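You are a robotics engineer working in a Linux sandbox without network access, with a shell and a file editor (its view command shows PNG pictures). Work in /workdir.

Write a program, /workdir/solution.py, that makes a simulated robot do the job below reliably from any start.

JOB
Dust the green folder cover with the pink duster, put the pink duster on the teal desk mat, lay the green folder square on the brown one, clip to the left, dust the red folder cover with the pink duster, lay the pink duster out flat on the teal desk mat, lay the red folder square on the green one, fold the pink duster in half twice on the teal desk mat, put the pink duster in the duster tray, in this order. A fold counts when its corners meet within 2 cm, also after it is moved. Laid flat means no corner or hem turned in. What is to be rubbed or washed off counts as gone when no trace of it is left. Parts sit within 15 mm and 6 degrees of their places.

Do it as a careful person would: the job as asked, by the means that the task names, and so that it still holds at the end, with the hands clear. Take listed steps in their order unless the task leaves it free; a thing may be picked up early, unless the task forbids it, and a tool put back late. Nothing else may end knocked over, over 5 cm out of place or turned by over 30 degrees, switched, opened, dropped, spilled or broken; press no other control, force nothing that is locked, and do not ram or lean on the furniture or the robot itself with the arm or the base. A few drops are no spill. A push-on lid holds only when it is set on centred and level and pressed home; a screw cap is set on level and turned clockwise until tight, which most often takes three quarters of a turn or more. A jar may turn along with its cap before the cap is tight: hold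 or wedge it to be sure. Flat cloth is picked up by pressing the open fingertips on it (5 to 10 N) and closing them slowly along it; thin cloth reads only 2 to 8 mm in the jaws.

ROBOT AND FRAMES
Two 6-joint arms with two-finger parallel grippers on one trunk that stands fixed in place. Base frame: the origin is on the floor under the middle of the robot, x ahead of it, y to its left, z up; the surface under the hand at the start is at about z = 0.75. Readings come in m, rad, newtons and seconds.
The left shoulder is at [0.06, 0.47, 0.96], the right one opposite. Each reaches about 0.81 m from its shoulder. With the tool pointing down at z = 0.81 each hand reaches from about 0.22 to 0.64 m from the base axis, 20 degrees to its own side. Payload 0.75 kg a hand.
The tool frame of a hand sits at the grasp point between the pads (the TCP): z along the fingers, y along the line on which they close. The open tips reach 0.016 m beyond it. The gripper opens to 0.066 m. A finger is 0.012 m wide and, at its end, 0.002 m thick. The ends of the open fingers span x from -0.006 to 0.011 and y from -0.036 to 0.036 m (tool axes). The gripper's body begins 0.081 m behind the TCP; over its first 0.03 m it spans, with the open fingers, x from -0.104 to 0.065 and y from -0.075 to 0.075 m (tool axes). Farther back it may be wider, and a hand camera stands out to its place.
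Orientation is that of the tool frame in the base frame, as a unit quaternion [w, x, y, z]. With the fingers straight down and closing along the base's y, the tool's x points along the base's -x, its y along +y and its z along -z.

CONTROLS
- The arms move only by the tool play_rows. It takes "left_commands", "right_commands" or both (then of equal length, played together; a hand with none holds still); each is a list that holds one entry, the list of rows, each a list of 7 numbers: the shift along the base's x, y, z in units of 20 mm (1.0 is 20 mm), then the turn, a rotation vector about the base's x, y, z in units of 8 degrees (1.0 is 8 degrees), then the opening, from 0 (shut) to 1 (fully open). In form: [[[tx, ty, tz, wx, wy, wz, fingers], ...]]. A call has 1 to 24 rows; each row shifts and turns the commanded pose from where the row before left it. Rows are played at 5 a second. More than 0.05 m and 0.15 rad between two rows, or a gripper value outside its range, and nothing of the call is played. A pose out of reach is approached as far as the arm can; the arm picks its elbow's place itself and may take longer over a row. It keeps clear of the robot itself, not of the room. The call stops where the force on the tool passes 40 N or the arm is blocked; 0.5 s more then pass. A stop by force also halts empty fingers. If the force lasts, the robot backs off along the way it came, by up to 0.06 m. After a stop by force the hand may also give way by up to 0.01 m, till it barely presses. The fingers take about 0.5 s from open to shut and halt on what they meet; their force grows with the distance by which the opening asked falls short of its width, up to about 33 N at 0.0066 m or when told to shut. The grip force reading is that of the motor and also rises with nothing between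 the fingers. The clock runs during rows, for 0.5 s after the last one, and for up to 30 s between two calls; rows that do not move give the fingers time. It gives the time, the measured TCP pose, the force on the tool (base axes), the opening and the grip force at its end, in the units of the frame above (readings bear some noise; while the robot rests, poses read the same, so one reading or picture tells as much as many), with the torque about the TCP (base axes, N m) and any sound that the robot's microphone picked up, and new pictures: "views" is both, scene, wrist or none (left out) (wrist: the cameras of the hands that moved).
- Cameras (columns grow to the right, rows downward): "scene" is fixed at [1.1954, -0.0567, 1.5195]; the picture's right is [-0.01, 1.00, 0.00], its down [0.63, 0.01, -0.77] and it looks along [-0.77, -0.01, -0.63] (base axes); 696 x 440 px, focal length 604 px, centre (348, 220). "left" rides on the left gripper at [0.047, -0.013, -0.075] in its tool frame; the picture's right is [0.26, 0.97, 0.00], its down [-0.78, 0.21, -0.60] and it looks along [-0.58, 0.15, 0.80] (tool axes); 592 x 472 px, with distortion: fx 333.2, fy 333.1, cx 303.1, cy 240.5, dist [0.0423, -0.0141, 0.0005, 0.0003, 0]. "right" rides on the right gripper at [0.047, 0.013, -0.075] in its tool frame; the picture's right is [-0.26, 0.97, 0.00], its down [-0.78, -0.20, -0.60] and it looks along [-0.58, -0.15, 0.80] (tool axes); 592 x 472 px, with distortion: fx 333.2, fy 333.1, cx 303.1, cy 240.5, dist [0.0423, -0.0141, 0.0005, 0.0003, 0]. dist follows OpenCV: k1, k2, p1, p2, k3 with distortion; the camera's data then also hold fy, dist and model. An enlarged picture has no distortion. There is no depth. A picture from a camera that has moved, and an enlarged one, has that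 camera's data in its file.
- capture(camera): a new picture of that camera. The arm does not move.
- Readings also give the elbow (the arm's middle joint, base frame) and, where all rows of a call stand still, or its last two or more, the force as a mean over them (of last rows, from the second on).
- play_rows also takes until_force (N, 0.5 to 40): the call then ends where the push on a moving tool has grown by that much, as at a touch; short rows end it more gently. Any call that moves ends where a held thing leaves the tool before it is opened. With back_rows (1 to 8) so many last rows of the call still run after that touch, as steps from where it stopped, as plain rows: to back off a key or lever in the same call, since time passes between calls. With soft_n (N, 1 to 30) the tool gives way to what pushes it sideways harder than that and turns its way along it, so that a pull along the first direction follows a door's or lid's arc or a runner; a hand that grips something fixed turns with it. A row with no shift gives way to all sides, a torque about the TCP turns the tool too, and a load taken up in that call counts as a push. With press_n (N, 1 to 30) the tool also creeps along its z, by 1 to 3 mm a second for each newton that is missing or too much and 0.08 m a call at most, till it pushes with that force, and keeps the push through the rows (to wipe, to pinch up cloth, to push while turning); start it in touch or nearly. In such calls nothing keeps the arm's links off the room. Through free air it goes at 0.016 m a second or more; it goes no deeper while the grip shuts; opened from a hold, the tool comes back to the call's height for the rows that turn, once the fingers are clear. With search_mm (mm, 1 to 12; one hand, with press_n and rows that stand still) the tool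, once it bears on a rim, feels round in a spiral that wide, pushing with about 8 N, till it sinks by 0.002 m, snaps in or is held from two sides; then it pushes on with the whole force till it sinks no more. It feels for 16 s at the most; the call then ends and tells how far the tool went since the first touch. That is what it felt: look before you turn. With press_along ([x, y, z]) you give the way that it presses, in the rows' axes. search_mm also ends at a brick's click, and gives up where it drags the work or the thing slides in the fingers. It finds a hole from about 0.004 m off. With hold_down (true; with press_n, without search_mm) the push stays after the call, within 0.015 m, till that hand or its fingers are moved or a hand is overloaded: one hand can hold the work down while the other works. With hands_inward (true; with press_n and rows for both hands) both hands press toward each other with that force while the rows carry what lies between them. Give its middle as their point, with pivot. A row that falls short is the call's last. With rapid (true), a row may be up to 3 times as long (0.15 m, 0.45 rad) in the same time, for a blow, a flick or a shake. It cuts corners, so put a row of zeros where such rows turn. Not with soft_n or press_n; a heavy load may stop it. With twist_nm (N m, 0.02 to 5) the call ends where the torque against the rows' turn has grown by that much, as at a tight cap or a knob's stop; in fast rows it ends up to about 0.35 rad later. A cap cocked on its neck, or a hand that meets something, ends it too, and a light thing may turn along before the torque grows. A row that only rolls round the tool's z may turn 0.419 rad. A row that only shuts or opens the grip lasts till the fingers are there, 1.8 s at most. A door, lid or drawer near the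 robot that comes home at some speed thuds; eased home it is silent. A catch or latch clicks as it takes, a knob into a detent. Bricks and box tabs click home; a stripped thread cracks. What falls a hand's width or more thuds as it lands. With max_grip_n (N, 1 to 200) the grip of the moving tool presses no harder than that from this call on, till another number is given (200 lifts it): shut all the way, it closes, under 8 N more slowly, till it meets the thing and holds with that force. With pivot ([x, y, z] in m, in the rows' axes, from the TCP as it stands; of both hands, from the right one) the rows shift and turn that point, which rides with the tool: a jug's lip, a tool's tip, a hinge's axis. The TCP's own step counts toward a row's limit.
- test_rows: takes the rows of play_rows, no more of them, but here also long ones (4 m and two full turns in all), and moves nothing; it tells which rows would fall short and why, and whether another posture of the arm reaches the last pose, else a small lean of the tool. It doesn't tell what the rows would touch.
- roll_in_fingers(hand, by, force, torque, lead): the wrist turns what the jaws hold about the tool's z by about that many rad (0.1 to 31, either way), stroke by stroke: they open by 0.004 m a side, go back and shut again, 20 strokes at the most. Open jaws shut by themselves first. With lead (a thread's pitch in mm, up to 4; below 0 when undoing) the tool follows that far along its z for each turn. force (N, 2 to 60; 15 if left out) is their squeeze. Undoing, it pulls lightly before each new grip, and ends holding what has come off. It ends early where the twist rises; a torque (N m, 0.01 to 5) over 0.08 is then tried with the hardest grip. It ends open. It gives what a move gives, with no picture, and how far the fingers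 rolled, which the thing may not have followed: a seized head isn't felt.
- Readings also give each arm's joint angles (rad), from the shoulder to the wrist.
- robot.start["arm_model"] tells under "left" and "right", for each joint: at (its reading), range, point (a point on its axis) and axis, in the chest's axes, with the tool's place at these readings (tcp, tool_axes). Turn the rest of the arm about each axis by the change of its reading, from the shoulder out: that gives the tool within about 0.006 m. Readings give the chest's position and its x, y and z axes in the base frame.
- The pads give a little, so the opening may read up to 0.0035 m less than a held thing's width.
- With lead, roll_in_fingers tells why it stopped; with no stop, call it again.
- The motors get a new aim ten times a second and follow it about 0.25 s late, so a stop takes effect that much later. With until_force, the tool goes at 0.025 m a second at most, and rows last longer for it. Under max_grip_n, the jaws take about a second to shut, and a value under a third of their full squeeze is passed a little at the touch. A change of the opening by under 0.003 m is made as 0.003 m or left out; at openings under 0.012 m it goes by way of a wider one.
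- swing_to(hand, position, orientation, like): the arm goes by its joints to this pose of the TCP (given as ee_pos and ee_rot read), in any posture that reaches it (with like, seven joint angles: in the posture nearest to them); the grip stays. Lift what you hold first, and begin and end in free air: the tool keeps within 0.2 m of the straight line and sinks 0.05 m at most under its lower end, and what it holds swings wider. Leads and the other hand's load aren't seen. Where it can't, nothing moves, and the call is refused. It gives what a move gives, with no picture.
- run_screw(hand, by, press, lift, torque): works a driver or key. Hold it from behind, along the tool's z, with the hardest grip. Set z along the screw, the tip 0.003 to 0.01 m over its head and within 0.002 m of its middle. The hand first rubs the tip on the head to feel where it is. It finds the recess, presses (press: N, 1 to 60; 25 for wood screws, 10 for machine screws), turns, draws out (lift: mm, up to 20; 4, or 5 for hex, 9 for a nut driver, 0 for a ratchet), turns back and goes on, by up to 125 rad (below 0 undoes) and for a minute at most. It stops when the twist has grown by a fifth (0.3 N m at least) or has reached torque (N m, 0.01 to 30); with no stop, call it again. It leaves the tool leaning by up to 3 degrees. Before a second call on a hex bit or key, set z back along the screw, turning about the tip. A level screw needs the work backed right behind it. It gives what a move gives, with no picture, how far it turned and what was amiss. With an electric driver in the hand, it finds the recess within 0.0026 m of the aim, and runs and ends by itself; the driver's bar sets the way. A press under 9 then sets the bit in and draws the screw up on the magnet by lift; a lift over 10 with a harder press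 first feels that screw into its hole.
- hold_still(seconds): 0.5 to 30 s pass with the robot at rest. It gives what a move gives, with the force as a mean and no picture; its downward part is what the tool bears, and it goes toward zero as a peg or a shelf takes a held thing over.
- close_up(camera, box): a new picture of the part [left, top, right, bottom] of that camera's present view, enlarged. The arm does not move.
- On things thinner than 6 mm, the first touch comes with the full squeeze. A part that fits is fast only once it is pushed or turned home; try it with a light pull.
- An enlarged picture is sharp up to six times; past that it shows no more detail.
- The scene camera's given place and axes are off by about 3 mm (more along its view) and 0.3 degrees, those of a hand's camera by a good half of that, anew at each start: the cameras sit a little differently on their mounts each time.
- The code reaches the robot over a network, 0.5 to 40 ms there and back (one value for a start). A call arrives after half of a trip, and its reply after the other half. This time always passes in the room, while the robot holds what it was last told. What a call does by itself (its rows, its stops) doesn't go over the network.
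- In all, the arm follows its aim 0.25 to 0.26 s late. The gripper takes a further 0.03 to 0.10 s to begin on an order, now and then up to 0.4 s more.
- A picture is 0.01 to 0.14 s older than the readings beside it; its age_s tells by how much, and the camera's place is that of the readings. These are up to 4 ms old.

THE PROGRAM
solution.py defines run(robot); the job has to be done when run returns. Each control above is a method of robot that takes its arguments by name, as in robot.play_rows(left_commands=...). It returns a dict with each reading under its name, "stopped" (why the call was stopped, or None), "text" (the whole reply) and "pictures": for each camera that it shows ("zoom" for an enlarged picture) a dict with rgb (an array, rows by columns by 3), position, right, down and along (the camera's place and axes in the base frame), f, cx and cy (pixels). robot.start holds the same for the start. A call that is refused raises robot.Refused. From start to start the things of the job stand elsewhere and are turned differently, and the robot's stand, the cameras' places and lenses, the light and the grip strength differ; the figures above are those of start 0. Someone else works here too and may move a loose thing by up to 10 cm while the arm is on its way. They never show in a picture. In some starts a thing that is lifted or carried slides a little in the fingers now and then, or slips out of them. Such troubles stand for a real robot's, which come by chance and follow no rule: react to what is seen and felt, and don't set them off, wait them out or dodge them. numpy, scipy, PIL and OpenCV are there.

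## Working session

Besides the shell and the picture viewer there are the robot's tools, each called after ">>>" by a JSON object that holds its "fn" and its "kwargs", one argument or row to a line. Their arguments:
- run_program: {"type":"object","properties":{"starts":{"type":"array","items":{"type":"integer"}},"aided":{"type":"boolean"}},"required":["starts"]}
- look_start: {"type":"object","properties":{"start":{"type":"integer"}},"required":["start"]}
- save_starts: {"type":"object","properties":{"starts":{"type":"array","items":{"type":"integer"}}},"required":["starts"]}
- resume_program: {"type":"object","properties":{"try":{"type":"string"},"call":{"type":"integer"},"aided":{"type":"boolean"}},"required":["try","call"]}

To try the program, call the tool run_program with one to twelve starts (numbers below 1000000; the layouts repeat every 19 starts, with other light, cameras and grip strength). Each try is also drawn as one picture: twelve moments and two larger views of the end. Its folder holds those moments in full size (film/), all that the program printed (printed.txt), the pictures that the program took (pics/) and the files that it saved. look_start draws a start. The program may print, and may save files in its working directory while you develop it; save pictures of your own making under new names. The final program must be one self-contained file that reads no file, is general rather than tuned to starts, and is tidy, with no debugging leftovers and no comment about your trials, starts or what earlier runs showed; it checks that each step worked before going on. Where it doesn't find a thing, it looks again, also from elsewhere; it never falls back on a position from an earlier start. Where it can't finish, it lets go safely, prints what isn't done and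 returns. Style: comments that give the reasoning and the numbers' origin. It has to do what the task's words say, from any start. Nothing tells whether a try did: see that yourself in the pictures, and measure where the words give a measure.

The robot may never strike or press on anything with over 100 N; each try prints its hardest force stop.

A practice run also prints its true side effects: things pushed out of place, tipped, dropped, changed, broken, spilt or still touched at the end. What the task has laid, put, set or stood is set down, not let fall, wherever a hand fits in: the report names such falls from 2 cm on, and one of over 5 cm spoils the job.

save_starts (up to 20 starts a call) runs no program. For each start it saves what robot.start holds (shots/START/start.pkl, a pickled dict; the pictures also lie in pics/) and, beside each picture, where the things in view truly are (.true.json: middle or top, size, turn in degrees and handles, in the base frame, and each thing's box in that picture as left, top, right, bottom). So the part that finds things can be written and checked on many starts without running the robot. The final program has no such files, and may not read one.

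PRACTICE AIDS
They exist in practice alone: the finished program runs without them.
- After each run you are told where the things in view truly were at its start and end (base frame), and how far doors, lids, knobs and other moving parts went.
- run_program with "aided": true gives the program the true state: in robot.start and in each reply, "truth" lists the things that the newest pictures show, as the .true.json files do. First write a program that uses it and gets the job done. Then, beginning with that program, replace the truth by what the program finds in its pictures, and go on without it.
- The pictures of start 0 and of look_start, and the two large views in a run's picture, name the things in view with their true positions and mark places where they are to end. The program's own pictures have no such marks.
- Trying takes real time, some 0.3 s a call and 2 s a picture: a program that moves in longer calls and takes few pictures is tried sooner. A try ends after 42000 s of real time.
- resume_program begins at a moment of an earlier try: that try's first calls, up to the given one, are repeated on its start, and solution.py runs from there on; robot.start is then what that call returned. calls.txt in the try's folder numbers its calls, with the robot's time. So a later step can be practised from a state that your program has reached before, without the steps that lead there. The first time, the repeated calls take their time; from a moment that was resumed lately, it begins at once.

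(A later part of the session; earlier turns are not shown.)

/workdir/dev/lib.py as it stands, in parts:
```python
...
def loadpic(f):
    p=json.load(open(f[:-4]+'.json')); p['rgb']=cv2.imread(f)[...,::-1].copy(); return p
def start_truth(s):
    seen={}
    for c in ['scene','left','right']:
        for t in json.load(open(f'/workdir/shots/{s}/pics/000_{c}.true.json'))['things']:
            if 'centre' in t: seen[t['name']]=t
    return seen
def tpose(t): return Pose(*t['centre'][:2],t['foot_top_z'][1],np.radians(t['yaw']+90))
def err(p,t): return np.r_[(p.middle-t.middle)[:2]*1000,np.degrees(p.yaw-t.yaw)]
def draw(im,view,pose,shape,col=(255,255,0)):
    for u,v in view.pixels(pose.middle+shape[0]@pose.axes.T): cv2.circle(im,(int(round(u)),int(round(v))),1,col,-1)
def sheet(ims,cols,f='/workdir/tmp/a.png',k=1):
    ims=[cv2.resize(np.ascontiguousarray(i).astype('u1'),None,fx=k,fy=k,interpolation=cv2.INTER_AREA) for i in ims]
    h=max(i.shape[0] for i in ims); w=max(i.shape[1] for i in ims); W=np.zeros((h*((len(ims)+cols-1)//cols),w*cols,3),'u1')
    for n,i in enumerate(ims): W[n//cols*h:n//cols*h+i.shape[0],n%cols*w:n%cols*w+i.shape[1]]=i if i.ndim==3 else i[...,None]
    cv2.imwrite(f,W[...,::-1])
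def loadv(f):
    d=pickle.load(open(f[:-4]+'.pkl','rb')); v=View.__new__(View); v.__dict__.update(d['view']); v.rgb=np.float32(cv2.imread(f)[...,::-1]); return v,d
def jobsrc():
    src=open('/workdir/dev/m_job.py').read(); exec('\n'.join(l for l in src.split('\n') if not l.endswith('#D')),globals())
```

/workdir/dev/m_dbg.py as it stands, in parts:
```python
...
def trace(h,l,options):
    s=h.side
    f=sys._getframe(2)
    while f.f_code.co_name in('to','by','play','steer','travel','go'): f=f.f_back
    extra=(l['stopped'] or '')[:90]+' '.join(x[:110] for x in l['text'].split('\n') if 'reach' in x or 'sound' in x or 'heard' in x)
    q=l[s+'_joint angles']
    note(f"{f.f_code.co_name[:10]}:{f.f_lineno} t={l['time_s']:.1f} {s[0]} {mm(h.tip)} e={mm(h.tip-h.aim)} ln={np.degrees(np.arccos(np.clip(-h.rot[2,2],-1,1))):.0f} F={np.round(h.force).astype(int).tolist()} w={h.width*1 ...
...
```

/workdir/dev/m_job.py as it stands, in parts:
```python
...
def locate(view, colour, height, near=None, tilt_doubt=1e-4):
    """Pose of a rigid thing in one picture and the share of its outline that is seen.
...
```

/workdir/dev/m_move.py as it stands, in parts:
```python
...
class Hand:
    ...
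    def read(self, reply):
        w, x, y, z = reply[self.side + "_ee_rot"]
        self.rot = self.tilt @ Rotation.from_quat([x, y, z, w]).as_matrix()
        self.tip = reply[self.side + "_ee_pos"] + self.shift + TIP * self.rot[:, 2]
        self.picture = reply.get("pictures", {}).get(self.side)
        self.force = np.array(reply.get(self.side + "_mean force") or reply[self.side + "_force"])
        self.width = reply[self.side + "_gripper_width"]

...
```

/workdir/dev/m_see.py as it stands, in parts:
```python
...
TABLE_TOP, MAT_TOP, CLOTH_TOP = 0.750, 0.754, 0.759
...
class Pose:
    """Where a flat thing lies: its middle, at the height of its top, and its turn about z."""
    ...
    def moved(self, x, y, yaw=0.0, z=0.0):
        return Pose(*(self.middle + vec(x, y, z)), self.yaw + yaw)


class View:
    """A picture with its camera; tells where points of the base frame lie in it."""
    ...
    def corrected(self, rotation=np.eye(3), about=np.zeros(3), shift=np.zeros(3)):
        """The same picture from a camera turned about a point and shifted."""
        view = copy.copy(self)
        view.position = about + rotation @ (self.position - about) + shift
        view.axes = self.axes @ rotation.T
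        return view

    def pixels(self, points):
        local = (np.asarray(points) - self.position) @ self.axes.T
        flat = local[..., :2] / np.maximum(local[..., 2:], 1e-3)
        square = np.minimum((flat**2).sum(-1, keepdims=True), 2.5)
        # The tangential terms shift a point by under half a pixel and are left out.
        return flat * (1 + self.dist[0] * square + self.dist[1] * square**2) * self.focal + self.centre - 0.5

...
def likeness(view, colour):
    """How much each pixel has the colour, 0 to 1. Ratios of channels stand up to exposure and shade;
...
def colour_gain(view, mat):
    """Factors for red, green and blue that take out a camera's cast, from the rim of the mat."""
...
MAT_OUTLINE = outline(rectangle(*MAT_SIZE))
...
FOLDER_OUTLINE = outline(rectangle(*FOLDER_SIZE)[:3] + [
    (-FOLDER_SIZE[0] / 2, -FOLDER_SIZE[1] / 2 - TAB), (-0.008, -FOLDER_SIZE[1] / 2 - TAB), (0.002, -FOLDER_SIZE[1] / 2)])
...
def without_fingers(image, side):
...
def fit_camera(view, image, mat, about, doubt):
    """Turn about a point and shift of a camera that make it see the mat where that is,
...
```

View /workdir/start0/pics/000_scene.png

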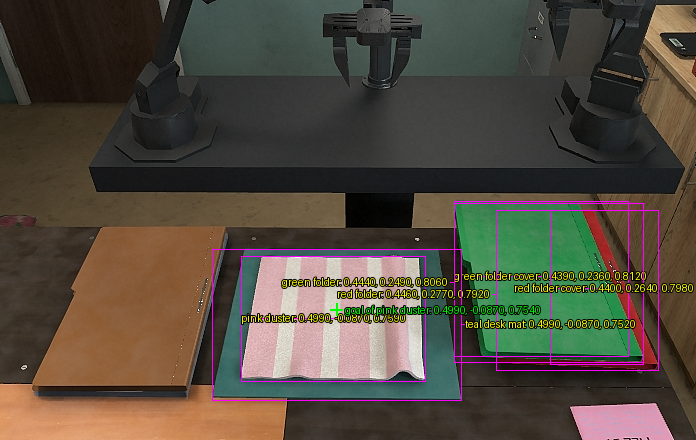

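```bash
cd /workdir; cut -c1-200 runs/015_start1017/trace.txt | grep -v "^park" | head -150
```

```text
## find from_scene teal [449 -242 754] 2.4 1.0
hover:771 t=7.2 l [311 -119 866] e=[-5 2 -2] ln=18 F=[-4 8 0] w=66.0 g=0  
hover:771 t=7.2 r [325 -370 876] e=[-1 3 8] ln=7 F=[1 2 4] w=66.0 g=0  
# cal left 70 [6 1 2] [ 1.7 -1.9 -0.6]
# cal right 90 [4 0 1] [-0.9 -0.6 -0.5]
### stack ('green' 0.813 'brown' 0.778)
look_from_:678 t=13.1 r [227 -514 1134] e=[-2 3 4] ln=5 F=[-2 3 -5] w=66.0 g=0  
## find from_hand brown [443 -571 778] 1.5 0.82
## find from_scene green [390 105 813] 0.7 0.97
slide_out:930 t=19.4 l [332 257 1014] e=[-7 3 1] ln=2 F=[-6 3 -4] w=66.0 g=0  
# moved? green [0 0 0] 0.98
push:914 t=21.2 l [385 246 846] e=[-3 0 7] ln=1 F=[-1 -2 2] w=66.0 g=0  
push:915 t=22.3 l [390 246 816] e=[-2 1 7] ln=0 F=[1 -1 3] w=66.0 g=0  
push:916 t=23.0 l [390 246 804] e=[-2 2 7] ln=0 F=[2 0 4] w=66.0 g=0  
push:918 t=23.9 l [390 239 802] e=[-1 13 5] ln=1 F=[-6 9 6] w=65.9 g=0  
push:918 t=25.1 l [387 210 802] e=[-3 9 3] ln=0 F=[-5 7 3] w=65.9 g=0  
push:918 t=25.8 l [387 202 802] e=[-5 8 1] ln=1 F=[-7 7 1] w=66.0 g=0  
push:919 t=27.3 l [385 227 900] e=[-7 3 -11] ln=1 F=[0 -1 -5] w=66.0 g=0  
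## slid green[381 80 806]-2/0 red f[380 117 792]-4/0 tray[386 111 767]-1/0
## find from_scene green [386 83 813] -1.5 0.93
pick_folde:946 t=33.6 r [353 -89 860] e=[-2 2 7] ln=56 F=[0 2 3] w=60.0 g=0 q4=1.9 
# moved? green [0 1 0] 0.74
pick_folde:949 t=34.8 r [361 -66 826] e=[-3 -5 3] ln=55 F=[-4 -5 3] w=60.0 g=0 q4=2.0 
pick_folde:950 t=36.3 r [368 -26 806] e=[-3 -5 0] ln=55 F=[-5 -4 4] w=60.0 g=0 q4=2.1 
pick_folde:951 t=37.2 r [372 -12 797] e=[-3 -6 1] ln=55 F=[-5 -6 4] w=60.0 g=0 q4=2.1 
## tab green[381 80 806]-2/0 red f[380 117 792]-4/0 tray[386 111 767]-1/0
pick_folde:957 t=40.9 r [372 7 874] e=[-3 -3 -13] ln=69 F=[6 5 -8] w=14.3 g=20 q4=2.2 
## raised green[381 93 841]-2/17 red f[380 117 792]-4/0 tray[386 111 767]-1/0
pick_folde:962 t=42.1 r [370 -5 922] e=[-4 -1 -20] ln=68 F=[8 8 -11] w=14.2 g=20 q4=2.0 
put_folder:968 t=47.3 r [430 -681 939] e=[-4 4 -3] ln=71 F=[-8 10 -3] w=14.9 g=21  
## carried green[438 -596 894]2/26 brown[430 -575 771]1/0 grey [430 -575 757]0/0
put_folder:970 t=48.4 r [433 -687 899] e=[-4 3 0] ln=71 F=[-8 10 0] w=14.9 g=22  
put_folder:972 t=50.1 r [434 -685 862] e=[-3 4 3] ln=72 F=[-7 9 2] w=14.0 g=19  
put_folder:978 t=52.2 r [434 -702 780] e=[-4 1 4] ln=57 F=[2 -4 2] w=43.0 g=0  
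put_folder:979 t=53.0 r [433 -701 777] e=[-5 -2 3] ln=56 F=[8 -12 0] w=43.4 g=1  
## lowered green[443 -606 785]1/0 brown[430 -575 771]1/0 grey [430 -575 757]0/0
put_folder:981 t=56.5 r [436 -770 863] e=[-3 9 -11] ln=54 F=[0 0 -5] w=57.4 g=0  
look_from_:678 t=59.3 r [223 -539 1132] e=[0 2 2] ln=5 F=[-1 -1 -4] w=63.4 g=0  
## find from_hand green [453 -602 792] 1.7 0.93
## square green[443 -606 785]1/0 brown[430 -575 771]1/0 grey [430 -575 757]0/0
push:914 t=63.6 r [472 -737 820] e=[-1 5 6] ln=2 F=[1 0 2] w=0.0 g=19  
push:915 t=64.8 r [474 -741 790] e=[0 6 5] ln=0 F=[2 0 2] w=0.0 g=20  
push:916 t=65.5 r [473 -742 779] e=[-1 5 6] ln=0 F=[2 -1 3] w=0.0 g=19  
push:918 t=66.4 r [466 -730 768] e=[-7 0 -6] ln=1 F=[9 -8 -3] w=0.0 g=19  
push:918 t=67.5 r [472 -708 778] e=[-8 -1 -6] ln=0 F=[9 -7 -6] w=0.0 g=19  
push:918 t=68.4 r [472 -694 781] e=[-8 -2 -5] ln=0 F=[9 -7 -5] w=0.0 g=19  
push:919 t=69.9 r [473 -714 884] e=[-7 8 -11] ln=1 F=[1 0 -4] w=0.0 g=19  
look_from_:678 t=73.8 r [232 -542 1131] e=[-1 0 1] ln=5 F=[-2 -2 -4] w=66.0 g=0  
## find from_hand green [453 -569 792] 2.8 0.98
## square green[444 -574 785]2/0 brown[430 -575 771]1/0 grey [430 -575 757]0/0
push:914 t=77.5 r [654 -557 812] e=[-6 2 -2] ln=4 F=[-15 3 0] w=66.0 g=0  
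push:915 t=78.4 r [661 -561 795] e=[-4 0 2] ln=5 F=[-1 -1 3] w=66.0 g=0  
push:916 t=79.3 r [658 -559 776] e=[-6 0 -1] ln=4 F=[-17 3 1] w=66.0 g=0  
push:918 t=80.2 r [645 -557 776] e=[-3 3 -4] ln=1 F=[4 -1 0] w=66.0 g=0  
push:918 t=80.9 r [637 -556 774] e=[-3 7 -9] ln=0 F=[21 -2 -3] w=66.0 g=0  
push:918 t=81.6 r [629 -558 775] e=[-6 10 -14] ln=1 F=[21 -2 -4] w=66.0 g=0  
push:919 t=83.2 r [659 -564 878] e=[-6 3 -20] ln=8 F=[2 0 -4] w=66.0 g=0  
look_from_:678 t=86.1 r [237 -507 1134] e=[4 2 4] ln=5 F=[1 1 0] w=66.0 g=0  
## find from_hand green [439 -568 792] 2.5 0.95
## square green[430 -574 785]1/0 brown[430 -575 771]1/0 grey [430 -575 757]0/0
### stack ('red' 0.799 'green' 0.792)
look_from_:678 t=93.6 r [218 -504 1135] e=[-1 4 5] ln=5 F=[-2 1 -6] w=66.0 g=0  
## find from_hand green [439 -568 792] 2.4 0.93
## find from_scene red [385 120 799] -4.2 0.86
slide_out:930 t=102.6 l [342 276 1002] e=[-5 2 3] ln=2 F=[-5 2 -3] w=66.0 g=0  
slide_out:930 t=102.6 r [323 -24 816] e=[-2 -4 2] ln=55 F=[-2 -5 4] w=66.0 g=0 q4=2.4 
# moved? red [0 0 0] 0.76
slide_out:934 t=103.8 r [327 -2 793] e=[-1 -5 1] ln=55 F=[-2 -4 5] w=66.0 g=0 q4=2.4 
slide_out:935 t=104.7 r [328 11 790] e=[-1 -4 1] ln=56 F=[-4 -6 3] w=66.0 g=0 q4=2.4 
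push:914 t=106.4 l [391 260 835] e=[-4 0 10] ln=1 F=[0 -1 2] w=66.0 g=0  
push:915 t=107.5 l [396 261 800] e=[-3 0 8] ln=0 F=[1 -1 3] w=66.0 g=0  
push:916 t=108.2 l [397 262 789] e=[-2 2 7] ln=0 F=[2 0 3] w=66.0 g=0  
push:918 t=109.2 l [390 247 786] e=[-6 6 3] ln=1 F=[-5 5 2] w=66.0 g=0  
push:918 t=110.3 l [394 224 789] e=[-5 9 3] ln=0 F=[-5 6 1] w=66.0 g=0  
push:918 t=111.2 l [394 208 790] e=[-2 11 3] ln=0 F=[-5 8 3] w=66.0 g=0  
push:919 t=112.7 l [391 231 890] e=[-8 5 -8] ln=1 F=[1 1 -4] w=66.0 g=0  
## slid red f[379 88 792]-5/0 tray[385 106 767]-1/0
slide_out:939 t=114.2 r [320 -54 804] e=[-3 1 -4] ln=55 F=[4 5 -6] w=66.0 g=0 q4=2.4 
## find from_scene red [384 91 799] -4.5 0.86
pick_folde:946 t=123.4 r [345 -80 846] e=[1 1 7] ln=56 F=[2 2 4] w=60.0 g=0 q4=2.1 
# moved? red [0 0 0] 0.76
pick_folde:949 t=124.8 r [350 -54 812] e=[-2 -4 2] ln=55 F=[-3 -4 2] w=60.0 g=0 q4=2.2 
pick_folde:950 t=126.2 r [362 -17 793] e=[-1 -4 1] ln=55 F=[-4 -4 5] w=60.0 g=0 q4=2.2 
pick_folde:951 t=127.1 r [363 -2 784] e=[-2 -4 3] ln=55 F=[-3 -4 4] w=60.0 g=0 q4=2.3 
## tab red f[379 88 792]-5/0 tray[385 106 767]-1/0
pick_folde:957 t=130.7 r [364 15 856] e=[-4 -3 -15] ln=68 F=[3 3 -8] w=14.5 g=23 q4=2.4 
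## raised red f[379 100 825]-5/16 tray[385 110 767]-2/0
pick_folde:962 t=131.8 r [362 2 907] e=[-5 0 -19] ln=68 F=[5 8 -11] w=13.7 g=22 q4=2.2 
put_folder:968 t=136.9 r [429 -679 951] e=[-3 4 0] ln=71 F=[-9 11 -3] w=14.6 g=24  
## carried green[430 -574 785]1/0 red f[436 -592 907]3/25 brown[430 -575 771]1/0 grey [430 -575 757]0/0
put_folder:970 t=138.1 r [432 -683 911] e=[-3 4 0] ln=71 F=[-8 10 -1] w=14.6 g=24  
put_folder:972 t=139.6 r [433 -683 877] e=[-1 3 5] ln=71 F=[-4 7 1] w=14.0 g=21  
put_folder:978 t=141.7 r [433 -699 796] e=[-2 2 7] ln=57 F=[2 -3 2] w=42.7 g=0  
put_folder:979 t=142.4 r [432 -698 791] e=[-3 -2 5] ln=56 F=[8 -11 1] w=43.3 g=1  
## lowered green[430 -574 785]1/0 red f[442 -604 799]2/0 brown[430 -575 771]1/0 grey [430 -575 757]0/0
put_folder:981 t=145.2 r [437 -768 874] e=[-1 9 -12] ln=55 F=[2 0 -5] w=56.8 g=0  
look_from_:678 t=147.7 r [219 -536 1135] e=[-2 2 5] ln=5 F=[-1 0 -5] w=65.8 g=0  
## find from_hand red [449 -598 806] 3.5 0.91
## square green[430 -574 785]1/0 red f[442 -603 799]3/0 brown[430 -575 771]1/0 grey [430 -575 757]0/0
push:914 t=152.1 r [472 -731 835] e=[-1 6 7] ln=2 F=[2 -1 3] w=0.0 g=17  
push:915 t=153.2 r [475 -737 805] e=[0 7 7] ln=0 F=[1 0 3] w=0.0 g=18  
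push:916 t=154.1 r [474 -737 793] e=[0 6 8] ln=0 F=[2 0 2] w=0.0 g=18  
push:918 t=155.0 r [465 -726 782] e=[-8 1 -4] ln=1 F=[10 -8 -3] w=0.0 g=18  
push:918 t=156.2 r [471 -704 794] e=[-8 -1 -3] ln=0 F=[10 -7 -4] w=0.0 g=18  
push:918 t=157.1 r [471 -691 793] e=[-8 -2 -3] ln=0 F=[8 -7 -4] w=0.0 g=18  
push:919 t=158.6 r [477 -710 895] e=[-4 9 -11] ln=1 F=[0 0 -4] w=0.0 g=17  
look_from_:678 t=162.3 r [230 -536 1135] e=[0 2 5] ln=5 F=[-2 -1 -6] w=66.0 g=0  
## find from_hand red [449 -566 806] 4.9 0.99
## square green[430 -573 785]1/0 red f[443 -572 799]4/0 brown[430 -575 771]1/0 grey [430 -575 757]0/0
push:914 t=165.9 r [652 -547 834] e=[-3 1 6] ln=3 F=[-5 0 2] w=66.0 g=0  
push:915 t=167.0 r [654 -551 802] e=[-4 0 3] ln=3 F=[-13 0 2] w=66.0 g=0  
push:916 t=167.9 r [657 -549 792] e=[-2 0 3] ln=3 F=[6 -2 2] w=66.0 g=0  
push:918 t=168.9 r [637 -545 780] e=[-3 5 -10] ln=1 F=[21 -3 -4] w=66.0 g=0  
push:918 t=170.0 r [631 -547 792] e=[-4 9 -11] ln=1 F=[21 -2 -3] w=66.0 g=0  
push:918 t=170.7 r [628 -549 793] e=[-3 11 -12] ln=0 F=[20 -1 -4] w=66.0 g=0  
push:919 t=172.3 r [660 -555 900] e=[-2 2 -14] ln=8 F=[21 -4 0] w=66.0 g=0  
look_from_:678 t=175.2 r [230 -502 1136] e=[1 4 6] ln=5 F=[1 1 -2] w=66.0 g=0  
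## find from_hand red [437 -568 806] 5.1 0.93
## square green[430 -573 785]1/0 red f[431 -574 799]4/0 brown[430 -575 771]1/0 grey [430 -575 757]0/0
push:914 t=179.8 r [573 -414 835] e=[-1 1 7] ln=2 F=[1 0 3] w=0.0 g=17  
push:915 t=181.0 r [575 -416 805] e=[-1 0 6] ln=0 F=[2 -1 2] w=0.0 g=16  
push:916 t=181.7 r [575 -415 793] e=[0 0 7] ln=0 F=[1 0 2] w=0.0 g=16  
push:918 t=182.6 r [573 -426 789] e=[-2 6 3] ln=0 F=[3 2 2] w=0.0 g=16  
push:918 t=183.5 r [572 -435 790] e=[-7 7 -1] ln=1 F=[-9 0 0] w=0.0 g=17  
push:918 t=184.2 r [576 -436 792] e=[-7 10 -1] ln=0 F=[-9 2 0] w=0.0 g=17  
push:919 t=185.8 r [576 -414 892] e=[-5 2 -12] ln=1 F=[0 -1 -4] w=0.0 g=17  
look_from_:678 t=189.7 r [220 -502 1134] e=[3 6 4] ln=4 F=[0 1 -4] w=66.0 g=0  
## find from_hand red [438 -568 806] 5.0 0.91
## square green[430 -573 785]1/0 red f[432 -574 799]4/0 brown[430 -575 771]1/0
push:914 t=194.3 r [575 -414 835] e=[0 1 7] ln=2 F=[2 0 2] w=0.0 g=19  
push:915 t=195.4 r [574 -415 805] e=[0 1 6] ln=0 F=[2 0 3] w=0.0 g=19  
push:916 t=196.1 r [575 -415 793] e=[0 1 7] ln=0 F=[0 0 3] w=0.0 g=19  
push:918 t=197.0 r [575 -426 790] e=[-2 7 3] ln=0 F=[4 1 2] w=0.0 g=19  
push:918 t=198.0 r [574 -435 789] e=[-4 8 0] ln=0 F=[3 0 1] w=0.0 g=19  
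push:918 t=198.8 r [574 -436 791] e=[-7 10 -2] ln=1 F=[-8 1 -1] w=0.0 g=19  
push:919 t=200.3 r [572 -415 891] e=[-6 2 -12] ln=2 F=[0 0 -4] w=0.0 g=19  
look_from_:678 t=204.2 r [220 -503 1134] e=[2 4 4] ln=4 F=[0 1 -6] w=66.0 g=0  
## find from_hand red [438 -568 806] 4.8 0.91
## square green[430 -573 785]1/0 red f[432 -574 799]4/0 brown[430 -575 771]1/0
### first_fold 
## find from_scene teal [449 -241 754] 2.6 0.84
# bias [5 2 0]
## scene [[304 -104 758] [316 -396 757] [585 -383 757] [572 -105 757]] 0.99 0.778 
# err scene [-1 0] [-1 1] [1 1] [7 1]
hover:771 t=211.8 l [310 -116 864] e=[-5 5 -3] ln=16 F=[-7 14 0] w=66.0 g=0  
hover:771 t=211.8 r [324 -369 878] e=[-2 3 11] ln=8 F=[2 1 4] w=66.0 g=0  
# moved? teal [0 0 0] 0.68
# cal left 74 [0 0 0] [0.4 0.1 0.1]
# cal right 87 [0 1 0] [-0.1  0.1  0.1]
## wrist [[304 -104 758] [316 -396 757] [585 -383 757] [572 -105 757]] 0.99 0.778 
```

```bash
cd /workdir; for s in 1017 1145 1153 1155; do echo "== $s layout $((s%19))"; sed -n '/### first_fold/,$p' runs/015_start$s/trace.txt | grep -E "^#|Error|Failed|Blocked" | grep -vE "moved|cal |find from|^## (wrist|bottom|scene)" | cut -c1-170; done
```

```text
== 1017 layout 10
### first_fold 
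# bias [5 2 0]
# err scene [-1 0] [-1 1] [1 1] [7 1]
# err wrist [0 -3] [0 -1]
# off low left [-4 3 51] w 32.2
# off low right [-1 4 62] w 32.2
# off down left [3 3 5] w 32.3
# off down right [0 0 2] w 32.2
# off shut left [1 -3 4] w 8.0
# off shut right [3 -1 0] w 2.6
## shut [[309 -109 756] [323 -388 766] [577 -386 757] [572 -105 757]] 0.98 0.777 
# off lifted left [7 7 26] w 2.5
# off lifted right [8 0 45] w 2.6
# err bottom [-1 -5] [-3 1]
# err guess [3 13] [-8 7]
# off placed left [2 1 6] w 2.5
# off placed right [0 0 3] w 2.6
## placed [[307 -91 768] [324 -379 779] [317 -377 760] [291 -82 759]] 0.51 0.78 
## fold1 [[291 -96 767] [312 -382 764] [317 -377 760] [291 -82 758]] 0.52 0.774 
### second_fold 
## strip [[291 -96 767] [312 -382 764] [317 -377 760] [291 -82 758]] 0.52 0.774 
# err strip top [-1 8] [0 0]
# err strip bottom [-1 -6] [-5 -5]
# off low right [-3 3 54] w 39.0
## low [[291 -96 767] [312 -382 764] [317 -377 760] [291 -82 758]] 0.52 0.774 
# off down right [1 1 5] w 38.8
## down [[292 -95 768] [312 -382 764] [317 -377 760] [291 -82 758]] 0.52 0.774 
# off shut right [1 -10 3] w 3.4
## shut [[289 -90 766] [314 -378 767] [317 -377 760] [292 -82 757]] 0.5 0.783 
# off lifted right [-1 -26 32] w 3.4
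## lifted [[288 -99 789] [314 -378 767] [317 -377 760] [292 -82 758]] 0.5 0.809 
## strip [[293 -85 766] [314 -378 767] [317 -377 760] [291 -82 758]] 0.51 0.773 
# err strip top [-2 1] [0 2]
# err strip bottom [0 -2] [-3 1]
# off low right [-3 5 50] w 39.0
## low [[293 -85 766] [314 -378 767] [317 -377 760] [291 -82 758]] 0.51 0.773 
# off down right [0 -1 3] w 39.0
## down [[293 -85 767] [314 -378 767] [317 -377 760] [291 -82 758]] 0.51 0.773 
# off shut right [0 -12 2] w 6.2
## shut [[297 -84 777] [314 -371 766] [317 -377 761] [298 -83 769]] 0.49 0.784 
# off lifted right [-5 -27 31] w 4.6
## lifted [[289 -112 806] [314 -371 766] [317 -377 761] [297 -92 784]] 0.47 0.813 
## dragged [[286 -9 887] [302 -240 767] [305 -250 760] [291 6 870]] 0.42 0.892 
# err dragged top [1 -9]
# err dragged bottom [-2 1]
## over [[298 -227 821] [302 -239 767] [305 -249 760] [298 -201 823]] 0.27 0.839 gap=49
# off placed right [1 0 0] w 4.6
## placed [[303 -256 785] [302 -239 764] [305 -249 758] [304 -235 789]] 0.26 0.806 gap=21
## fold2 [[301 -259 764] [302 -239 762] [305 -248 757] [299 -240 778]] 0.27 0.796 gap=20
### into_tray 
# spine -3 0.93
# off low left [1 6 51] w 49.7
## low [[301 -259 764] [302 -239 762] [305 -248 757] [299 -240 778]] 0.27 0.796 gap=20
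# off down left [1 -2 8] w 49.6
## down [[301 -259 764] [302 -239 762] [305 -249 757] [299 -240 778]] 0.27 0.794 gap=20
# off shut left [12 -35 8] w 9.4
## shut [[302 -263 762] [303 -244 762] [305 -249 757] [299 -245 776]] 0.24 0.798 gap=19
# off lifted left [10 -34 25] w 8.9
## lifted [[302 -264 762] [303 -245 762] [305 -249 757] [300 -248 778]] 0.23 0.816 gap=19
## wall [[277 -104 762] [280 -87 762] [281 -91 757] [277 -89 776]] 0.22 0.849 gap=17
## wall tray[385 110 767]-2/0
## in [[272 53 766] [276 71 763] [275 68 757] [275 68 780]] 0.23 0.815 gap=18
## in tray[385 110 767]-2/0
## end [[273 54 765] [276 71 763] [275 68 757] [276 68 780]] 0.27 0.792 gap=17
## end tray[385 110 767]-2/0
== 1145 layout 5
### first_fold 
# bias [2 2 0]
# err scene [-4 -2] [-4 -5] [1 -4] [-2 -1]
# err wrist [0 -1] [1 -1]
# off low left [-4 -1 52] w 32.1
# off low right [-1 1 63] w 32.3
# off down left [1 0 1] w 32.1
# off down right [-1 0 3] w 32.3
# off shut left [-1 -3 1] w 7.1
# off shut right [-3 1 1] w 8.4
## shut [[340 0 759] [343 -287 757] [604 -285 757] [602 -5 757]] 0.98 0.778 
# off lifted left [4 4 29] w 2.5
# off lifted right [1 -1 43] w 3.2
# err bottom [-1 -1] [-2 1]
# err guess [4 0] [2 -7]
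# off placed left [2 -1 7] w 2.5
# off placed right [2 0 6] w 3.2
## placed [[339 -22 776] [343 -317 777] [330 -308 758] [323 -14 760]] 0.52 0.778 
## fold1 [[325 -21 766] [331 -316 764] [330 -308 759] [323 -14 759]] 0.52 0.769 
### second_fold 
## strip [[325 -21 766] [331 -316 764] [330 -308 759] [323 -14 759]] 0.52 0.769 
# err strip top [-3 6] [-1 -2]
# err strip bottom [-1 -1] [0 -10]
# off low right [-3 -1 54] w 39.1
## low [[325 -21 766] [331 -316 764] [330 -308 759] [323 -14 759]] 0.52 0.769 
# off down right [-3 -2 1] w 38.9
## down [[325 -21 766] [331 -316 764] [330 -308 759] [323 -14 759]] 0.52 0.769 
# off shut right [-6 -18 -1] w 4.0
## shut [[331 -22 777] [332 -314 764] [330 -308 760] [325 -14 760]] 0.51 0.777 
# off lifted right [-11 -36 25] w 2.5
## lifted [[330 -31 781] [332 -314 764] [330 -308 760] [327 -14 758]] 0.5 0.804 
## strip [[324 -21 765] [332 -314 764] [330 -308 760] [326 -14 757]] 0.51 0.775 
# err strip top [-2 5] [-1 -3]
# err strip bottom [-4 -2] [1 -9]
# off low right [-4 0 47] w 39.3
## low [[324 -21 765] [332 -314 764] [330 -308 760] [326 -14 757]] 0.51 0.775 
# off down right [-1 -2 3] w 39.3
## down [[324 -21 765] [332 -314 764] [330 -308 760] [326 -14 757]] 0.51 0.775 
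# off shut right [-1 -20 0] w 4.6
## shut [[330 -31 788] [333 -311 764] [330 -308 760] [336 -26 784]] 0.48 0.788 
# off lifted right [-7 -38 24] w 4.4
## lifted [[320 -49 806] [333 -311 764] [330 -308 760] [326 -45 806]] 0.45 0.812 
## dragged [[320 55 897] [321 -166 764] [318 -162 760] [326 65 895]] 0.39 0.902 
# err dragged top [20 -2]
# err dragged bottom [23 -6]
## over [[343 -154 820] [321 -166 764] [318 -162 760] [349 -142 823]] 0.26 0.84 gap=37
# off placed right [-1 0 -1] w 4.4
## placed [[355 -181 784] [321 -166 764] [318 -162 760] [357 -163 795]] 0.26 0.81 gap=42
## fold2 [[350 -184 764] [321 -166 764] [318 -162 760] [356 -172 778]] 0.28 0.793 gap=39
### into_tray 
AttributeError: 'NoneType' object has no attribute 'middle'
== 1153 layout 13
### first_fold 
# err scene [5 -7] [1 -5] [3 -4] [-4 -6]
# bias [4 -7 0]
# err wrist [1 0] [0 0]
# off low left [-5 1 50] w 31.7
# off low right [-3 2 58] w 32.5
# off down left [1 1 3] w 31.9
# off down right [1 -1 3] w 32.5
# off shut left [4 -4 7] w 2.5
# off shut right [4 1 5] w 2.3
## shut [[427 47 762] [436 -235 770] [691 -232 757] [680 54 757]] 0.98 0.774 
# off lifted left [5 2 30] w 2.5
# off lifted right [6 0 39] w 2.3
# err bottom [-1 0] [-5 3]
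# err guess [9 8] [9 -1]
# off placed left [7 6 4] w 2.5
# off placed right [2 2 9] w 2.3
## placed [[417 18 771] [421 -277 783] [410 -272 758] [403 20 760]] 0.52 0.783 
## fold1 [[395 16 766] [406 -279 764] [410 -272 759] [398 18 758]] 0.52 0.769 
### second_fold 
## strip [[395 16 766] [406 -279 764] [410 -272 759] [398 18 758]] 0.52 0.769 
# err strip top [1 2] [-1 5]
# err strip bottom [-2 0] [-5 -2]
# off low right [-4 2 49] w 39.1
## low [[395 16 766] [406 -279 764] [410 -272 759] [398 18 758]] 0.52 0.769 
# off down right [1 0 5] w 39.1
## down [[397 16 767] [406 -279 764] [410 -272 759] [398 18 758]] 0.52 0.772 
# off shut right [3 -11 6] w 11.5
## shut [[405 19 769] [408 -273 766] [410 -272 760] [408 22 757]] 0.5 0.775 
# off lifted right [-3 -26 25] w 11.5
## lifted [[397 4 791] [408 -273 766] [410 -272 760] [409 15 776]] 0.48 0.794 
## dragged [[394 75 863] [403 -185 766] [408 -198 758] [399 82 834]] 0.44 0.868 
# err dragged top [0 -11]
# err dragged bottom [-5 2]
## over [[398 -147 818] [403 -181 766] [408 -195 759] [402 -142 793]] 0.28 0.823 gap=53
# off placed right [-1 -6 0] w 11.3
## placed [[404 -187 794] [403 -181 764] [408 -195 758] [405 -168 778]] 0.26 0.804 gap=27
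## fold2 [[405 -202 777] [403 -181 764] [408 -195 758] [405 -169 778]] 0.26 0.8 gap=33
### into_tray 
    raise Failed(f"the {NAMES.get(colour colour + ' folder')} was not found")
<run_path>.Failed: the tray was not found
== 1155 layout 15
### first_fold 
# bias [-1 4 0]
# err scene [-3 2] [-7 -1] [-1 -1] [5 -4]
# err wrist [1 0] [0 1]
# off low left [-2 0 49] w 32.2
# off low right [-2 0 57] w 31.9
# off down left [0 4 0] w 32.2
# off down right [-1 -2 2] w 31.9
# off shut left [-2 0 -1] w 8.1
# off shut right [2 3 2] w 2.9
## shut [[347 6 758] [352 -274 769] [606 -284 757] [610 5 757]] 0.98 0.772 
# off lifted left [4 5 28] w 2.6
# off lifted right [5 -1 41] w 2.9
# err bottom [-1 0] [-3 4]
# err guess [-2 1] [7 -5]
# off placed left [2 3 1] w 2.6
# off placed right [-1 1 6] w 2.9
## placed [[352 -23 771] [338 -313 781] [331 -309 757] [340 -16 759]] 0.52 0.781 
## fold1 [[335 -23 766] [327 -316 764] [331 -309 759] [340 -15 758]] 0.53 0.77 
### second_fold 
## strip [[335 -23 766] [327 -316 764] [331 -309 759] [340 -15 758]] 0.53 0.77 
# err strip top [-3 3] [-4 -2]
# err strip bottom [-8 -5] [-8 -9]
# off low right [-1 -2 53] w 38.9
## low [[335 -23 766] [327 -316 764] [331 -309 759] [340 -15 758]] 0.53 0.77 
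# off down right [0 -1 4] w 38.9
## down [[336 -23 765] [327 -316 764] [331 -309 759] [341 -15 758]] 0.53 0.77 
# off shut right [-2 -10 1] w 9.9
## shut [[345 -22 781] [328 -311 766] [331 -310 760] [346 -15 759]] 0.49 0.782 
# off lifted right [-7 -28 25] w 6.1
## lifted [[343 -39 798] [328 -311 766] [331 -310 760] [362 -25 763]] 0.47 0.799 
## dragged [[346 71 892] [328 -166 765] [329 -166 759] [396 94 845]] 0.41 0.892 
# err dragged top [-3 0]
# err dragged bottom [-4 0]
## over [[336 -116 829] [328 -166 766] [330 -166 760] [408 -88 792]] 0.25 0.829 
# off placed right [0 0 0] w 4.9
## placed [[339 -144 800] [328 -166 764] [330 -165 758] [410 -107 787]] 0.24 0.806 
## fold2 [[333 -188 767] [328 -166 763] [329 -165 757] [330 -176 775]] 0.27 0.79 gap=23
### into_tray 
    raise Failed(f"the {NAMES.get(colour colour + ' folder')} was not found")
<run_path>.Failed: the tray was not found
```

```bash
cd /workdir; ls runs/015_start1142 | grep -v "^v0" | head -20; for s in 1142 1146 1143; do echo "== $s layout $((s%19))"; sed -n '/### stack/,/### first_fold/p' runs/015_start$s/trace.txt | grep -vE "^park|^look|File|^    |Traceback|^$" | cut -c1-150 | head -32; done
```

```text
calls.txt
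film
film.png
pics
printed.txt
solution.py
trace.txt
== 1142 layout 2
### stack ('green' 0.813 'brown' 0.778)
## find from_hand brown [475 -418 778] 2.0 0.78
## find from_scene green [460 274 813] 1.2 0.99
slide_out:930 t=19.0 l [402 422 1010] e=[-4 -1 -3] ln=2 F=[-7 0 -3] w=66.1 g=0  
# moved? green [0 0 0] 0.99
push:914 t=20.8 l [455 415 845] e=[-2 0 6] ln=1 F=[1 0 3] w=66.1 g=0  
push:915 t=21.9 l [458 416 816] e=[-1 2 6] ln=0 F=[2 0 3] w=66.1 g=0  
push:916 t=22.9 l [457 414 804] e=[-1 1 6] ln=0 F=[3 1 9] w=66.1 g=0  
push:918 t=23.8 l [458 411 804] e=[0 14 6] ln=1 F=[-8 8 8] w=65.8 g=0  
push:918 t=25.1 l [458 382 804] e=[0 15 5] ln=0 F=[-7 8 11] w=66.1 g=0  
push:918 t=26.0 l [457 367 804] e=[0 13 5] ln=0 F=[-6 7 11] w=66.1 g=0  
push:919 t=27.5 l [451 385 899] e=[-6 2 -10] ln=2 F=[-1 0 -5] w=66.1 g=0  
## slid green[465 232 806]2/0 red f[464 260 792]1/0 tray[464 245 767]1/0
## find from_scene green [462 235 813] 2.0 0.99
pick_folde:946 t=34.5 r [444 56 858] e=[3 -3 4] ln=56 F=[2 1 3] w=59.8 g=0  
# moved? green [0 0 0] 0.98
pick_folde:949 t=35.7 r [442 89 824] e=[-2 -6 -2] ln=55 F=[-8 -9 4] w=59.8 g=0  
pick_folde:950 t=37.0 r [450 126 807] e=[-2 -5 -3] ln=55 F=[-9 -10 5] w=59.8 g=0  
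pick_folde:951 t=37.9 r [453 140 796] e=[-1 -6 -4] ln=55 F=[-9 -12 4] w=59.8 g=0  
## tab green[465 232 806]2/0 red f[464 260 792]1/0 tray[464 245 767]1/0
pick_folde:957 t=41.5 r [460 153 866] e=[7 -8 -26] ln=69 F=[10 10 -8] w=15.4 g=34  
## raised green[467 242 839]3/16 red f[465 262 792]2/0 tray[465 252 767]1/0
pick_folde:962 t=42.6 r [449 145 894] e=[-4 -2 -53] ln=67 F=[16 22 -19] w=14.3 g=33  
put_folder:968 t=47.7 r [466 -521 946] e=[-1 12 -1] ln=71 F=[-9 10 -3] w=14.7 g=34  
## carried green[473 -433 911]6/20 red f[476 -405 807]1/26
put_folder:970 t=49.1 r [466 -523 903] e=[-1 21 5] ln=71 F=[-5 10 0] w=15.0 g=33  
put_folder:972 t=50.8 r [462 -521 858] e=[-6 24 4] ln=72 F=[-11 15 -1] w=14.7 g=33  
put_folder:978 t=52.9 r [468 -555 800] e=[-1 5 30] ln=59 F=[-8 0 28] w=40.3 g=0  
put_folder:979 t=54.0 r [467 -553 801] e=[0 0 0] ln=58 F=[-8 6 5] w=43.0 g=0  stopped in row 2 (right hand): the force on the tool passed its limit at
<run_path>.Blocked: stopped in row 2 (right hand): the force on the tool passed its limit at 49 N (the readings are from after the stop); the commande
step:611 t=55.4 l [161 222 1017] e=[1 2 -3] ln=1 F=[0 0 0] w=66.1 g=0  
step:611 t=55.4 r [468 -548 809] e=[0 5 9] ln=59 F=[-7 4 10] w=63.3 g=0  
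== 1146 layout 6
### stack ('green' 0.813 'brown' 0.778)
## find from_hand brown [441 -515 778] 2.5 0.82
## find from_scene green [419 169 813] -1.6 0.99
slide_out:930 t=19.8 l [369 320 1013] e=[-4 0 0] ln=2 F=[-6 3 -4] w=65.9 g=0  
# moved? green [0 0 0] 0.99
push:914 t=21.6 l [422 307 845] e=[-1 -2 6] ln=1 F=[2 0 3] w=65.9 g=0  
push:915 t=22.8 l [423 311 815] e=[-1 0 6] ln=0 F=[3 0 3] w=65.9 g=0  
push:916 t=23.5 l [423 311 804] e=[-1 2 6] ln=0 F=[3 1 4] w=65.9 g=0  
push:918 t=24.4 l [422 303 803] e=[0 13 4] ln=1 F=[-6 6 5] w=65.9 g=0  
push:918 t=25.6 l [422 276 803] e=[-1 11 3] ln=0 F=[-7 9 5] w=65.9 g=0  
push:918 t=26.3 l [421 266 803] e=[-1 11 2] ln=0 F=[-6 7 2] w=65.9 g=0  
push:919 t=27.9 l [416 289 902] e=[-7 3 -9] ln=1 F=[-1 0 -5] w=65.9 g=0  
## slid green[407 141 806]-3/0 red f[413 191 792]-3/0 tray[412 178 767]-3/0
## find from_scene green [414 140 813] -2.8 0.99
pick_folde:946 t=34.5 r [382 -38 859] e=[3 -4 6] ln=56 F=[2 0 3] w=59.9 g=0 q4=2.0 
# moved? green [0 0 0] 0.9
pick_folde:949 t=35.9 r [382 -5 827] e=[-2 -7 2] ln=55 F=[-5 -6 2] w=59.9 g=0 q4=2.0 
pick_folde:950 t=37.2 r [393 30 807] e=[-3 -8 1] ln=55 F=[-4 -6 4] w=59.9 g=0 q4=2.0 
pick_folde:951 t=38.2 r [398 47 796] e=[-2 -8 1] ln=55 F=[-5 -6 4] w=59.9 g=0 q4=2.0 
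## tab green[407 141 806]-3/0 red f[413 191 792]-3/0 tray[412 178 767]-3/0
pick_folde:957 t=42.1 r [399 62 869] e=[-1 -7 -18] ln=69 F=[4 4 -7] w=14.3 g=20 q4=2.3 
## raised green[406 150 838]-3/16 red f[413 191 792]-3/0 tray[412 178 767]-3/0
pick_folde:962 t=43.8 r [396 51 916] e=[-3 -3 -27] ln=68 F=[5 8 -12] w=13.5 g=33 q4=2.1 
put_folder:968 t=49.0 r [433 -628 943] e=[-2 2 1] ln=71 F=[-5 7 -2] w=14.6 g=33  
## carried green[437 -539 897]5/25 brown[430 -525 771]1/0 grey [430 -525 757]0/0
put_folder:970 t=50.4 r [433 -632 898] e=[-3 0 2] ln=70 F=[-7 7 0] w=14.6 g=33  
put_folder:972 t=51.9 r [435 -631 863] e=[-2 -1 6] ln=71 F=[0 0 1] w=13.5 g=33  
put_folder:978 t=54.0 r [436 -644 802] e=[-2 1 28] ln=59 F=[-4 -2 26] w=39.2 g=0  
put_folder:979 t=55.2 r [436 -642 802] e=[0 0 0] ln=58 F=[-2 2 5] w=42.1 g=0  stopped in row 2 (right hand): the force on the tool passed its limit at
<run_path>.Blocked: stopped in row 2 (right hand): the force on the tool passed its limit at 48 N (the readings are from after the stop); the commande
step:611 t=56.1 l [160 221 1022] e=[0 1 2] ln=1 F=[1 -1 1] w=65.9 g=0  
step:611 t=56.1 r [437 -639 811] e=[1 3 9] ln=59 F=[-5 4 11] w=63.5 g=0  
== 1143 layout 3
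### stack ('green' 0.813 'brown' 0.778)
## find from_hand brown [430 -490 778] -0.7 0.76
## find from_scene green [433 214 813] 5.1 0.99
slide_out:930 t=18.8 l [365 358 1012] e=[-5 -1 -1] ln=2 F=[-7 2 -4] w=66.1 g=0  
# moved? green [0 0 0] 0.99
push:914 t=20.6 l [418 351 844] e=[-2 -3 5] ln=1 F=[1 -1 3] w=66.1 g=0  
push:915 t=21.8 l [420 354 815] e=[-2 -3 4] ln=0 F=[1 0 4] w=66.1 g=0  
push:916 t=22.5 l [420 354 804] e=[-2 -2 4] ln=0 F=[1 0 3] w=66.1 g=0  
push:918 t=23.4 l [421 350 803] e=[-2 12 3] ln=1 F=[-7 6 5] w=65.8 g=0  
push:918 t=24.6 l [423 321 803] e=[-3 11 2] ln=0 F=[-7 7 6] w=65.8 g=0  
push:918 t=25.3 l [424 313 803] e=[-2 12 1] ln=0 F=[-7 7 4] w=66.1 g=0  
push:919 t=26.9 l [417 331 903] e=[-7 1 -9] ln=1 F=[-1 0 -4] w=66.1 g=0  
## slid green[436 187 806]3/0 red f[434 223 792]2/0 tray[437 215 767]3/0
## find from_scene green [432 184 813] 3.9 0.99
pick_folde:946 t=33.3 r [415 8 862] e=[-3 0 9] ln=56 F=[2 1 4] w=59.9 g=0  
# moved? green [0 0 0] 0.99
pick_folde:949 t=34.7 r [422 34 824] e=[-3 -6 2] ln=55 F=[-7 -8 2] w=59.9 g=0  
pick_folde:950 t=36.1 r [424 73 807] e=[-3 -7 1] ln=55 F=[-8 -9 5] w=59.9 g=0  
pick_folde:951 t=37.0 r [427 89 796] e=[-2 -8 0] ln=56 F=[-8 -10 4] w=59.9 g=0  
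## tab green[436 187 806]3/0 red f[434 223 792]2/0 tray[437 215 767]3/0
pick_folde:957 t=40.6 r [422 108 866] e=[-6 -4 -22] ln=69 F=[5 5 -7] w=14.3 g=33  
## raised green[434 201 840]2/17 red f[434 223 792]2/0 tray[437 215 767]3/0
pick_folde:962 t=41.8 r [426 96 914] e=[-2 -1 -29] ln=68 F=[11 12 -9] w=13.7 g=32  
put_folder:968 t=47.1 r [413 -602 946] e=[-4 2 3] ln=71 F=[-7 8 -3] w=14.0 g=33  
## carried green[429 -513 910]-4/23 brown[430 -475 771]1/0 grey [430 -475 757]0/0
put_folder:970 t=48.5 r [415 -605 900] e=[-5 0 6] ln=71 F=[-5 4 -1] w=14.0 g=32  
put_folder:972 t=50.2 r [417 -604 860] e=[-5 1 8] ln=71 F=[-6 4 1] w=13.7 g=32  
put_folder:978 t=52.4 r [419 -620 782] e=[-3 -1 13] ln=57 F=[1 -2 2] w=42.8 g=0  
put_folder:979 t=53.1 r [416 -616 775] e=[-3 -1 9] ln=56 F=[6 -8 1] w=43.1 g=1  
## lowered green[434 -523 785]-3/0 brown[430 -475 771]1/0 grey [430 -475 757]0/0
put_folder:981 t=55.9 r [414 -688 863] e=[-5 7 -3] ln=57 F=[0 1 -4] w=57.4 g=0  
## find from_hand green [434 -537 792] -4.7 0.92
```

```bash
cd /workdir
cat > /workdir/tmp/e1.py <<'E'
exec(open('/workdir/dev/lib.py').read()); jobsrc()
import os
rows=[]
for s in list(range(19))+list(range(1000,1040)):
    T=start_truth(s); v=View(loadpic(f'/workdir/shots/{s}/pics/000_scene.png'))
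    mat,_=locate(v,'teal',MAT_TOP); g=colour_gain(v,mat); v=View(loadpic(f'/workdir/shots/{s}/pics/000_scene.png'),g)
    b,sh=locate(v,'brown',.778,mat.moved(0,-.335)); b2,sh2=locate(v,'brown',.778)
    tb=T.get('brown folder'); em=err(mat,tpose(T['teal desk mat']))
    inview=((lambda uv:((uv>0)&(uv<(696,440))).all(1).mean())(v.pixels(b.middle+FOLDER_OUTLINE[0]@b.axes.T)))
    print(s,s%19,round(sh,2),round(sh2,2),round(inview,2),None if tb is None else err(b,tpose(tb))-em*[1,1,0], (b.middle-mat.middle)[:2]*1000, round(np.degrees(b.yaw),1), round(b.middle[0]*1000))
E
python tmp/e1.py | sort -k3 -n | head -24
```

```text
1017 10 0.33 0.33 0.41 None [ -13.6 -333.9] 0.5 435
1005 17 0.47 0.47 0.56 None [ -22.7 -335.4] 0.5 481
1003 15 0.58 0.58 0.68 None [   0.2 -336.9] 0.6 482
1000 12 0.61 0.61 0.7 None [  -2.8 -333.1] 0.5 476
1007 0 0.61 0.61 0.76 None [ -19.  -336.4] 0.6 488
1018 11 0.61 0.61 0.86 None [   0.3 -338.6] 0.6 484
10 10 0.63 0.63 0.69 None [ -13.  -329.3] 0.9 430
2 2 0.64 0.64 0.66 None [   1.3 -338.9] 0.7 478
1022 15 0.65 0.65 0.7 None [  -0.1 -339.7] 0.4 479
1019 12 0.68 0.68 0.7 None [  -4.4 -328.2] 0.5 481
1037 11 0.7 0.7 0.91 None [   0.7 -339.2] 0.5 483
1020 13 0.72 0.72 0.76 None [ -27.2 -333.9] 0.5 536
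1028 2 0.72 0.72 0.76 None [   0.6 -340.7] 0.5 477
12 12 0.72 0.72 0.8 None [  -4.6 -331.5] 0.4 474
17 17 0.74 0.74 0.81 None [ -21.1 -332.4] 0.7 483
8 8 0.76 0.76 0.87 [-2.  -0.1 -0.5] [ -19.  -339.1] 0.5 476
1014 7 0.78 0.78 0.8 None [  -0.5 -337.5] 0.5 489
1015 8 0.78 0.78 0.93 None [ -19.8 -336.7] 0.3 482
1033 7 0.8 0.8 1.0 None [   1.2 -340.4] 0.5 476
1039 13 0.82 0.82 0.91 None [ -24.9 -333.8] 0.5 531
16 16 0.82 0.81 0.94 None [ -50.3 -339.5] 0.4 434
1034 8 0.83 0.83 0.92 None [ -18.8 -338.5] 0.4 476
1013 6 0.84 0.84 0.91 None [ -27.5 -327.9] 0.4 427
13 13 0.86 0.86 0.91 None [ -25.6 -335. ] 0.5 531
```

```bash
cd /workdir; cat > /workdir/tmp/e2.py <<'E'
exec(open('/workdir/dev/lib.py').read()); jobsrc()
import re
ims=[]
for d in sorted(glob.glob('/workdir/runs/015_start*')):
    tr=open(d+'/trace.txt').read(); m=re.search(r'brown\[(\d+) (-\d+) \d+\](-?\d+)',tr)
    f=sorted(glob.glob(d+'/v*findbrown_right.png'))[0]; v,dd=loadv(f); mm_=dd['mat']; mat=Pose(*mm_['middle'],mm_['yaw'])
    b0,s0=locate(v,'brown',.778,mat.moved(0,-.335),0.012)
    image=without_fingers(likeness(v,'teal'),'right')
    tcp=dd['hands']['right'][0]
    rot,sh,sup=fit_camera(v,image,mat,tcp,(0.004,0.06))
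    v2=v.corrected(rot,tcp,sh)
    b1,s1=locate(v2,'brown',.778,mat.moved(0,-.335),0.006)
    s=int(d.split('start')[1]); tm=tpose(start_truth(s%19)['teal desk mat']); bias=(mat.middle-tm.middle)[:2]*1000
    t=np.array([float(x) for x in m.groups()]) if m else np.zeros(3)
    e=lambda p:np.r_[p.middle[:2]*1000-bias,np.degrees(p.yaw)]-t
    print(s,t,'raw',e(b0),round(s0,2),'anch',e(b1),round(s1,2),sup,np.degrees(Rotation.from_matrix(rot).as_rotvec()),sh*1000)
    im=np.clip(v2.rgb,0,255).astype('u1').copy(); draw(im,v2,mat,MAT_OUTLINE); draw(im,v2,b1,FOLDER_OUTLINE,(0,255,255)); ims.append(im)
sheet(ims[:6],3,k=.7)
E
python tmp/e2.py
```

```text
1017 [ 430. -575.    1.] raw [7.6 1.2 0.4] 0.68 anch [-1.   0.2 -0.5] 0.69 67 [ 0.2  0.4 -0.9] [-5.3 -0.1  1.1]
1140 [ 480. -425.    1.] raw [ 2.5 12.5  1.1] 0.72 anch [-0.8 -0.3 -0.5] 0.71 45 [-1.3 -0.3 -1.6] [-2.7 -0.4  1.3]
1141 [ 480. -425.    1.] raw [16.5 29.8  4.4] 0.89 anch [9.  2.6 0.4] 0.89 25 [-2.4  0.8 -4.2] [-1.7 -0.6  0.7]
1142 [0. 0. 0.] raw [ 483.7 -420.9    2. ] 0.68 anch [ 479.8 -425.5    0.8] 0.68 62 [-0.4 -0.2 -1.2] [-2.7 -0.4  1.2]
1143 [ 430. -475.    1.] raw [ 1.1 -9.9 -1.7] 0.76 anch [ 5.3 -0.4 -0.1] 0.75 71 [ 0.5 -0.6  1.7] [-3.7  0.   1.5]
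1144 [ 430. -525.    1.] raw [1.4 6.5 1.6] 0.76 anch [ 3.8 -0.  -0.2] 0.75 60 [ 0.2  0.9 -1.8] [-8.1 -0.2  0.8]
1145 [ 430. -475.    1.] raw [  2.5 -32.6  -3.1] 0.58 anch [ 3.7 -1.4 -0. ] 0.59 80 [2.8 0.1 3.1] [-3.5  1.1  2.6]
1146 [ 430. -525.    1.] raw [ 6.9 11.   1.5] 0.82 anch [ 0.4 -0.1 -0.8] 0.82 52 [-0.5  0.8 -2.3] [-7.7 -0.3  0.9]
1149 [ 430. -525.    1.] raw [ 3.  18.3  1.9] 0.83 anch [-2.4  1.  -0.8] 0.84 40 [-1.6  1.  -2.9] [-7.7 -0.3  0.9]
1151 [ 480. -425.    1.] raw [ -1.2 -18.4   3.8] 0.81 anch [ 5.1 -0.6  0.3] 0.82 29 [-2.1 -1.1 -3.1] [-0.4 -0.2  0.5]
1153 [ 530. -426.    1.] raw [-1.8  3.7 -0.1] 0.75 anch [ 2.6  1.1 -0.5] 0.75 66 [-0.2 -0.6 -0.4] [-2.8 -0.1  1.5]
1155 [ 480. -475.    1.] raw [-4.2 -3.  -1.6] 0.82 anch [ 2.1  1.  -0.4] 0.81 67 [-0.2 -1.4  1.3] [-5.3 -0.2  1.5]
```

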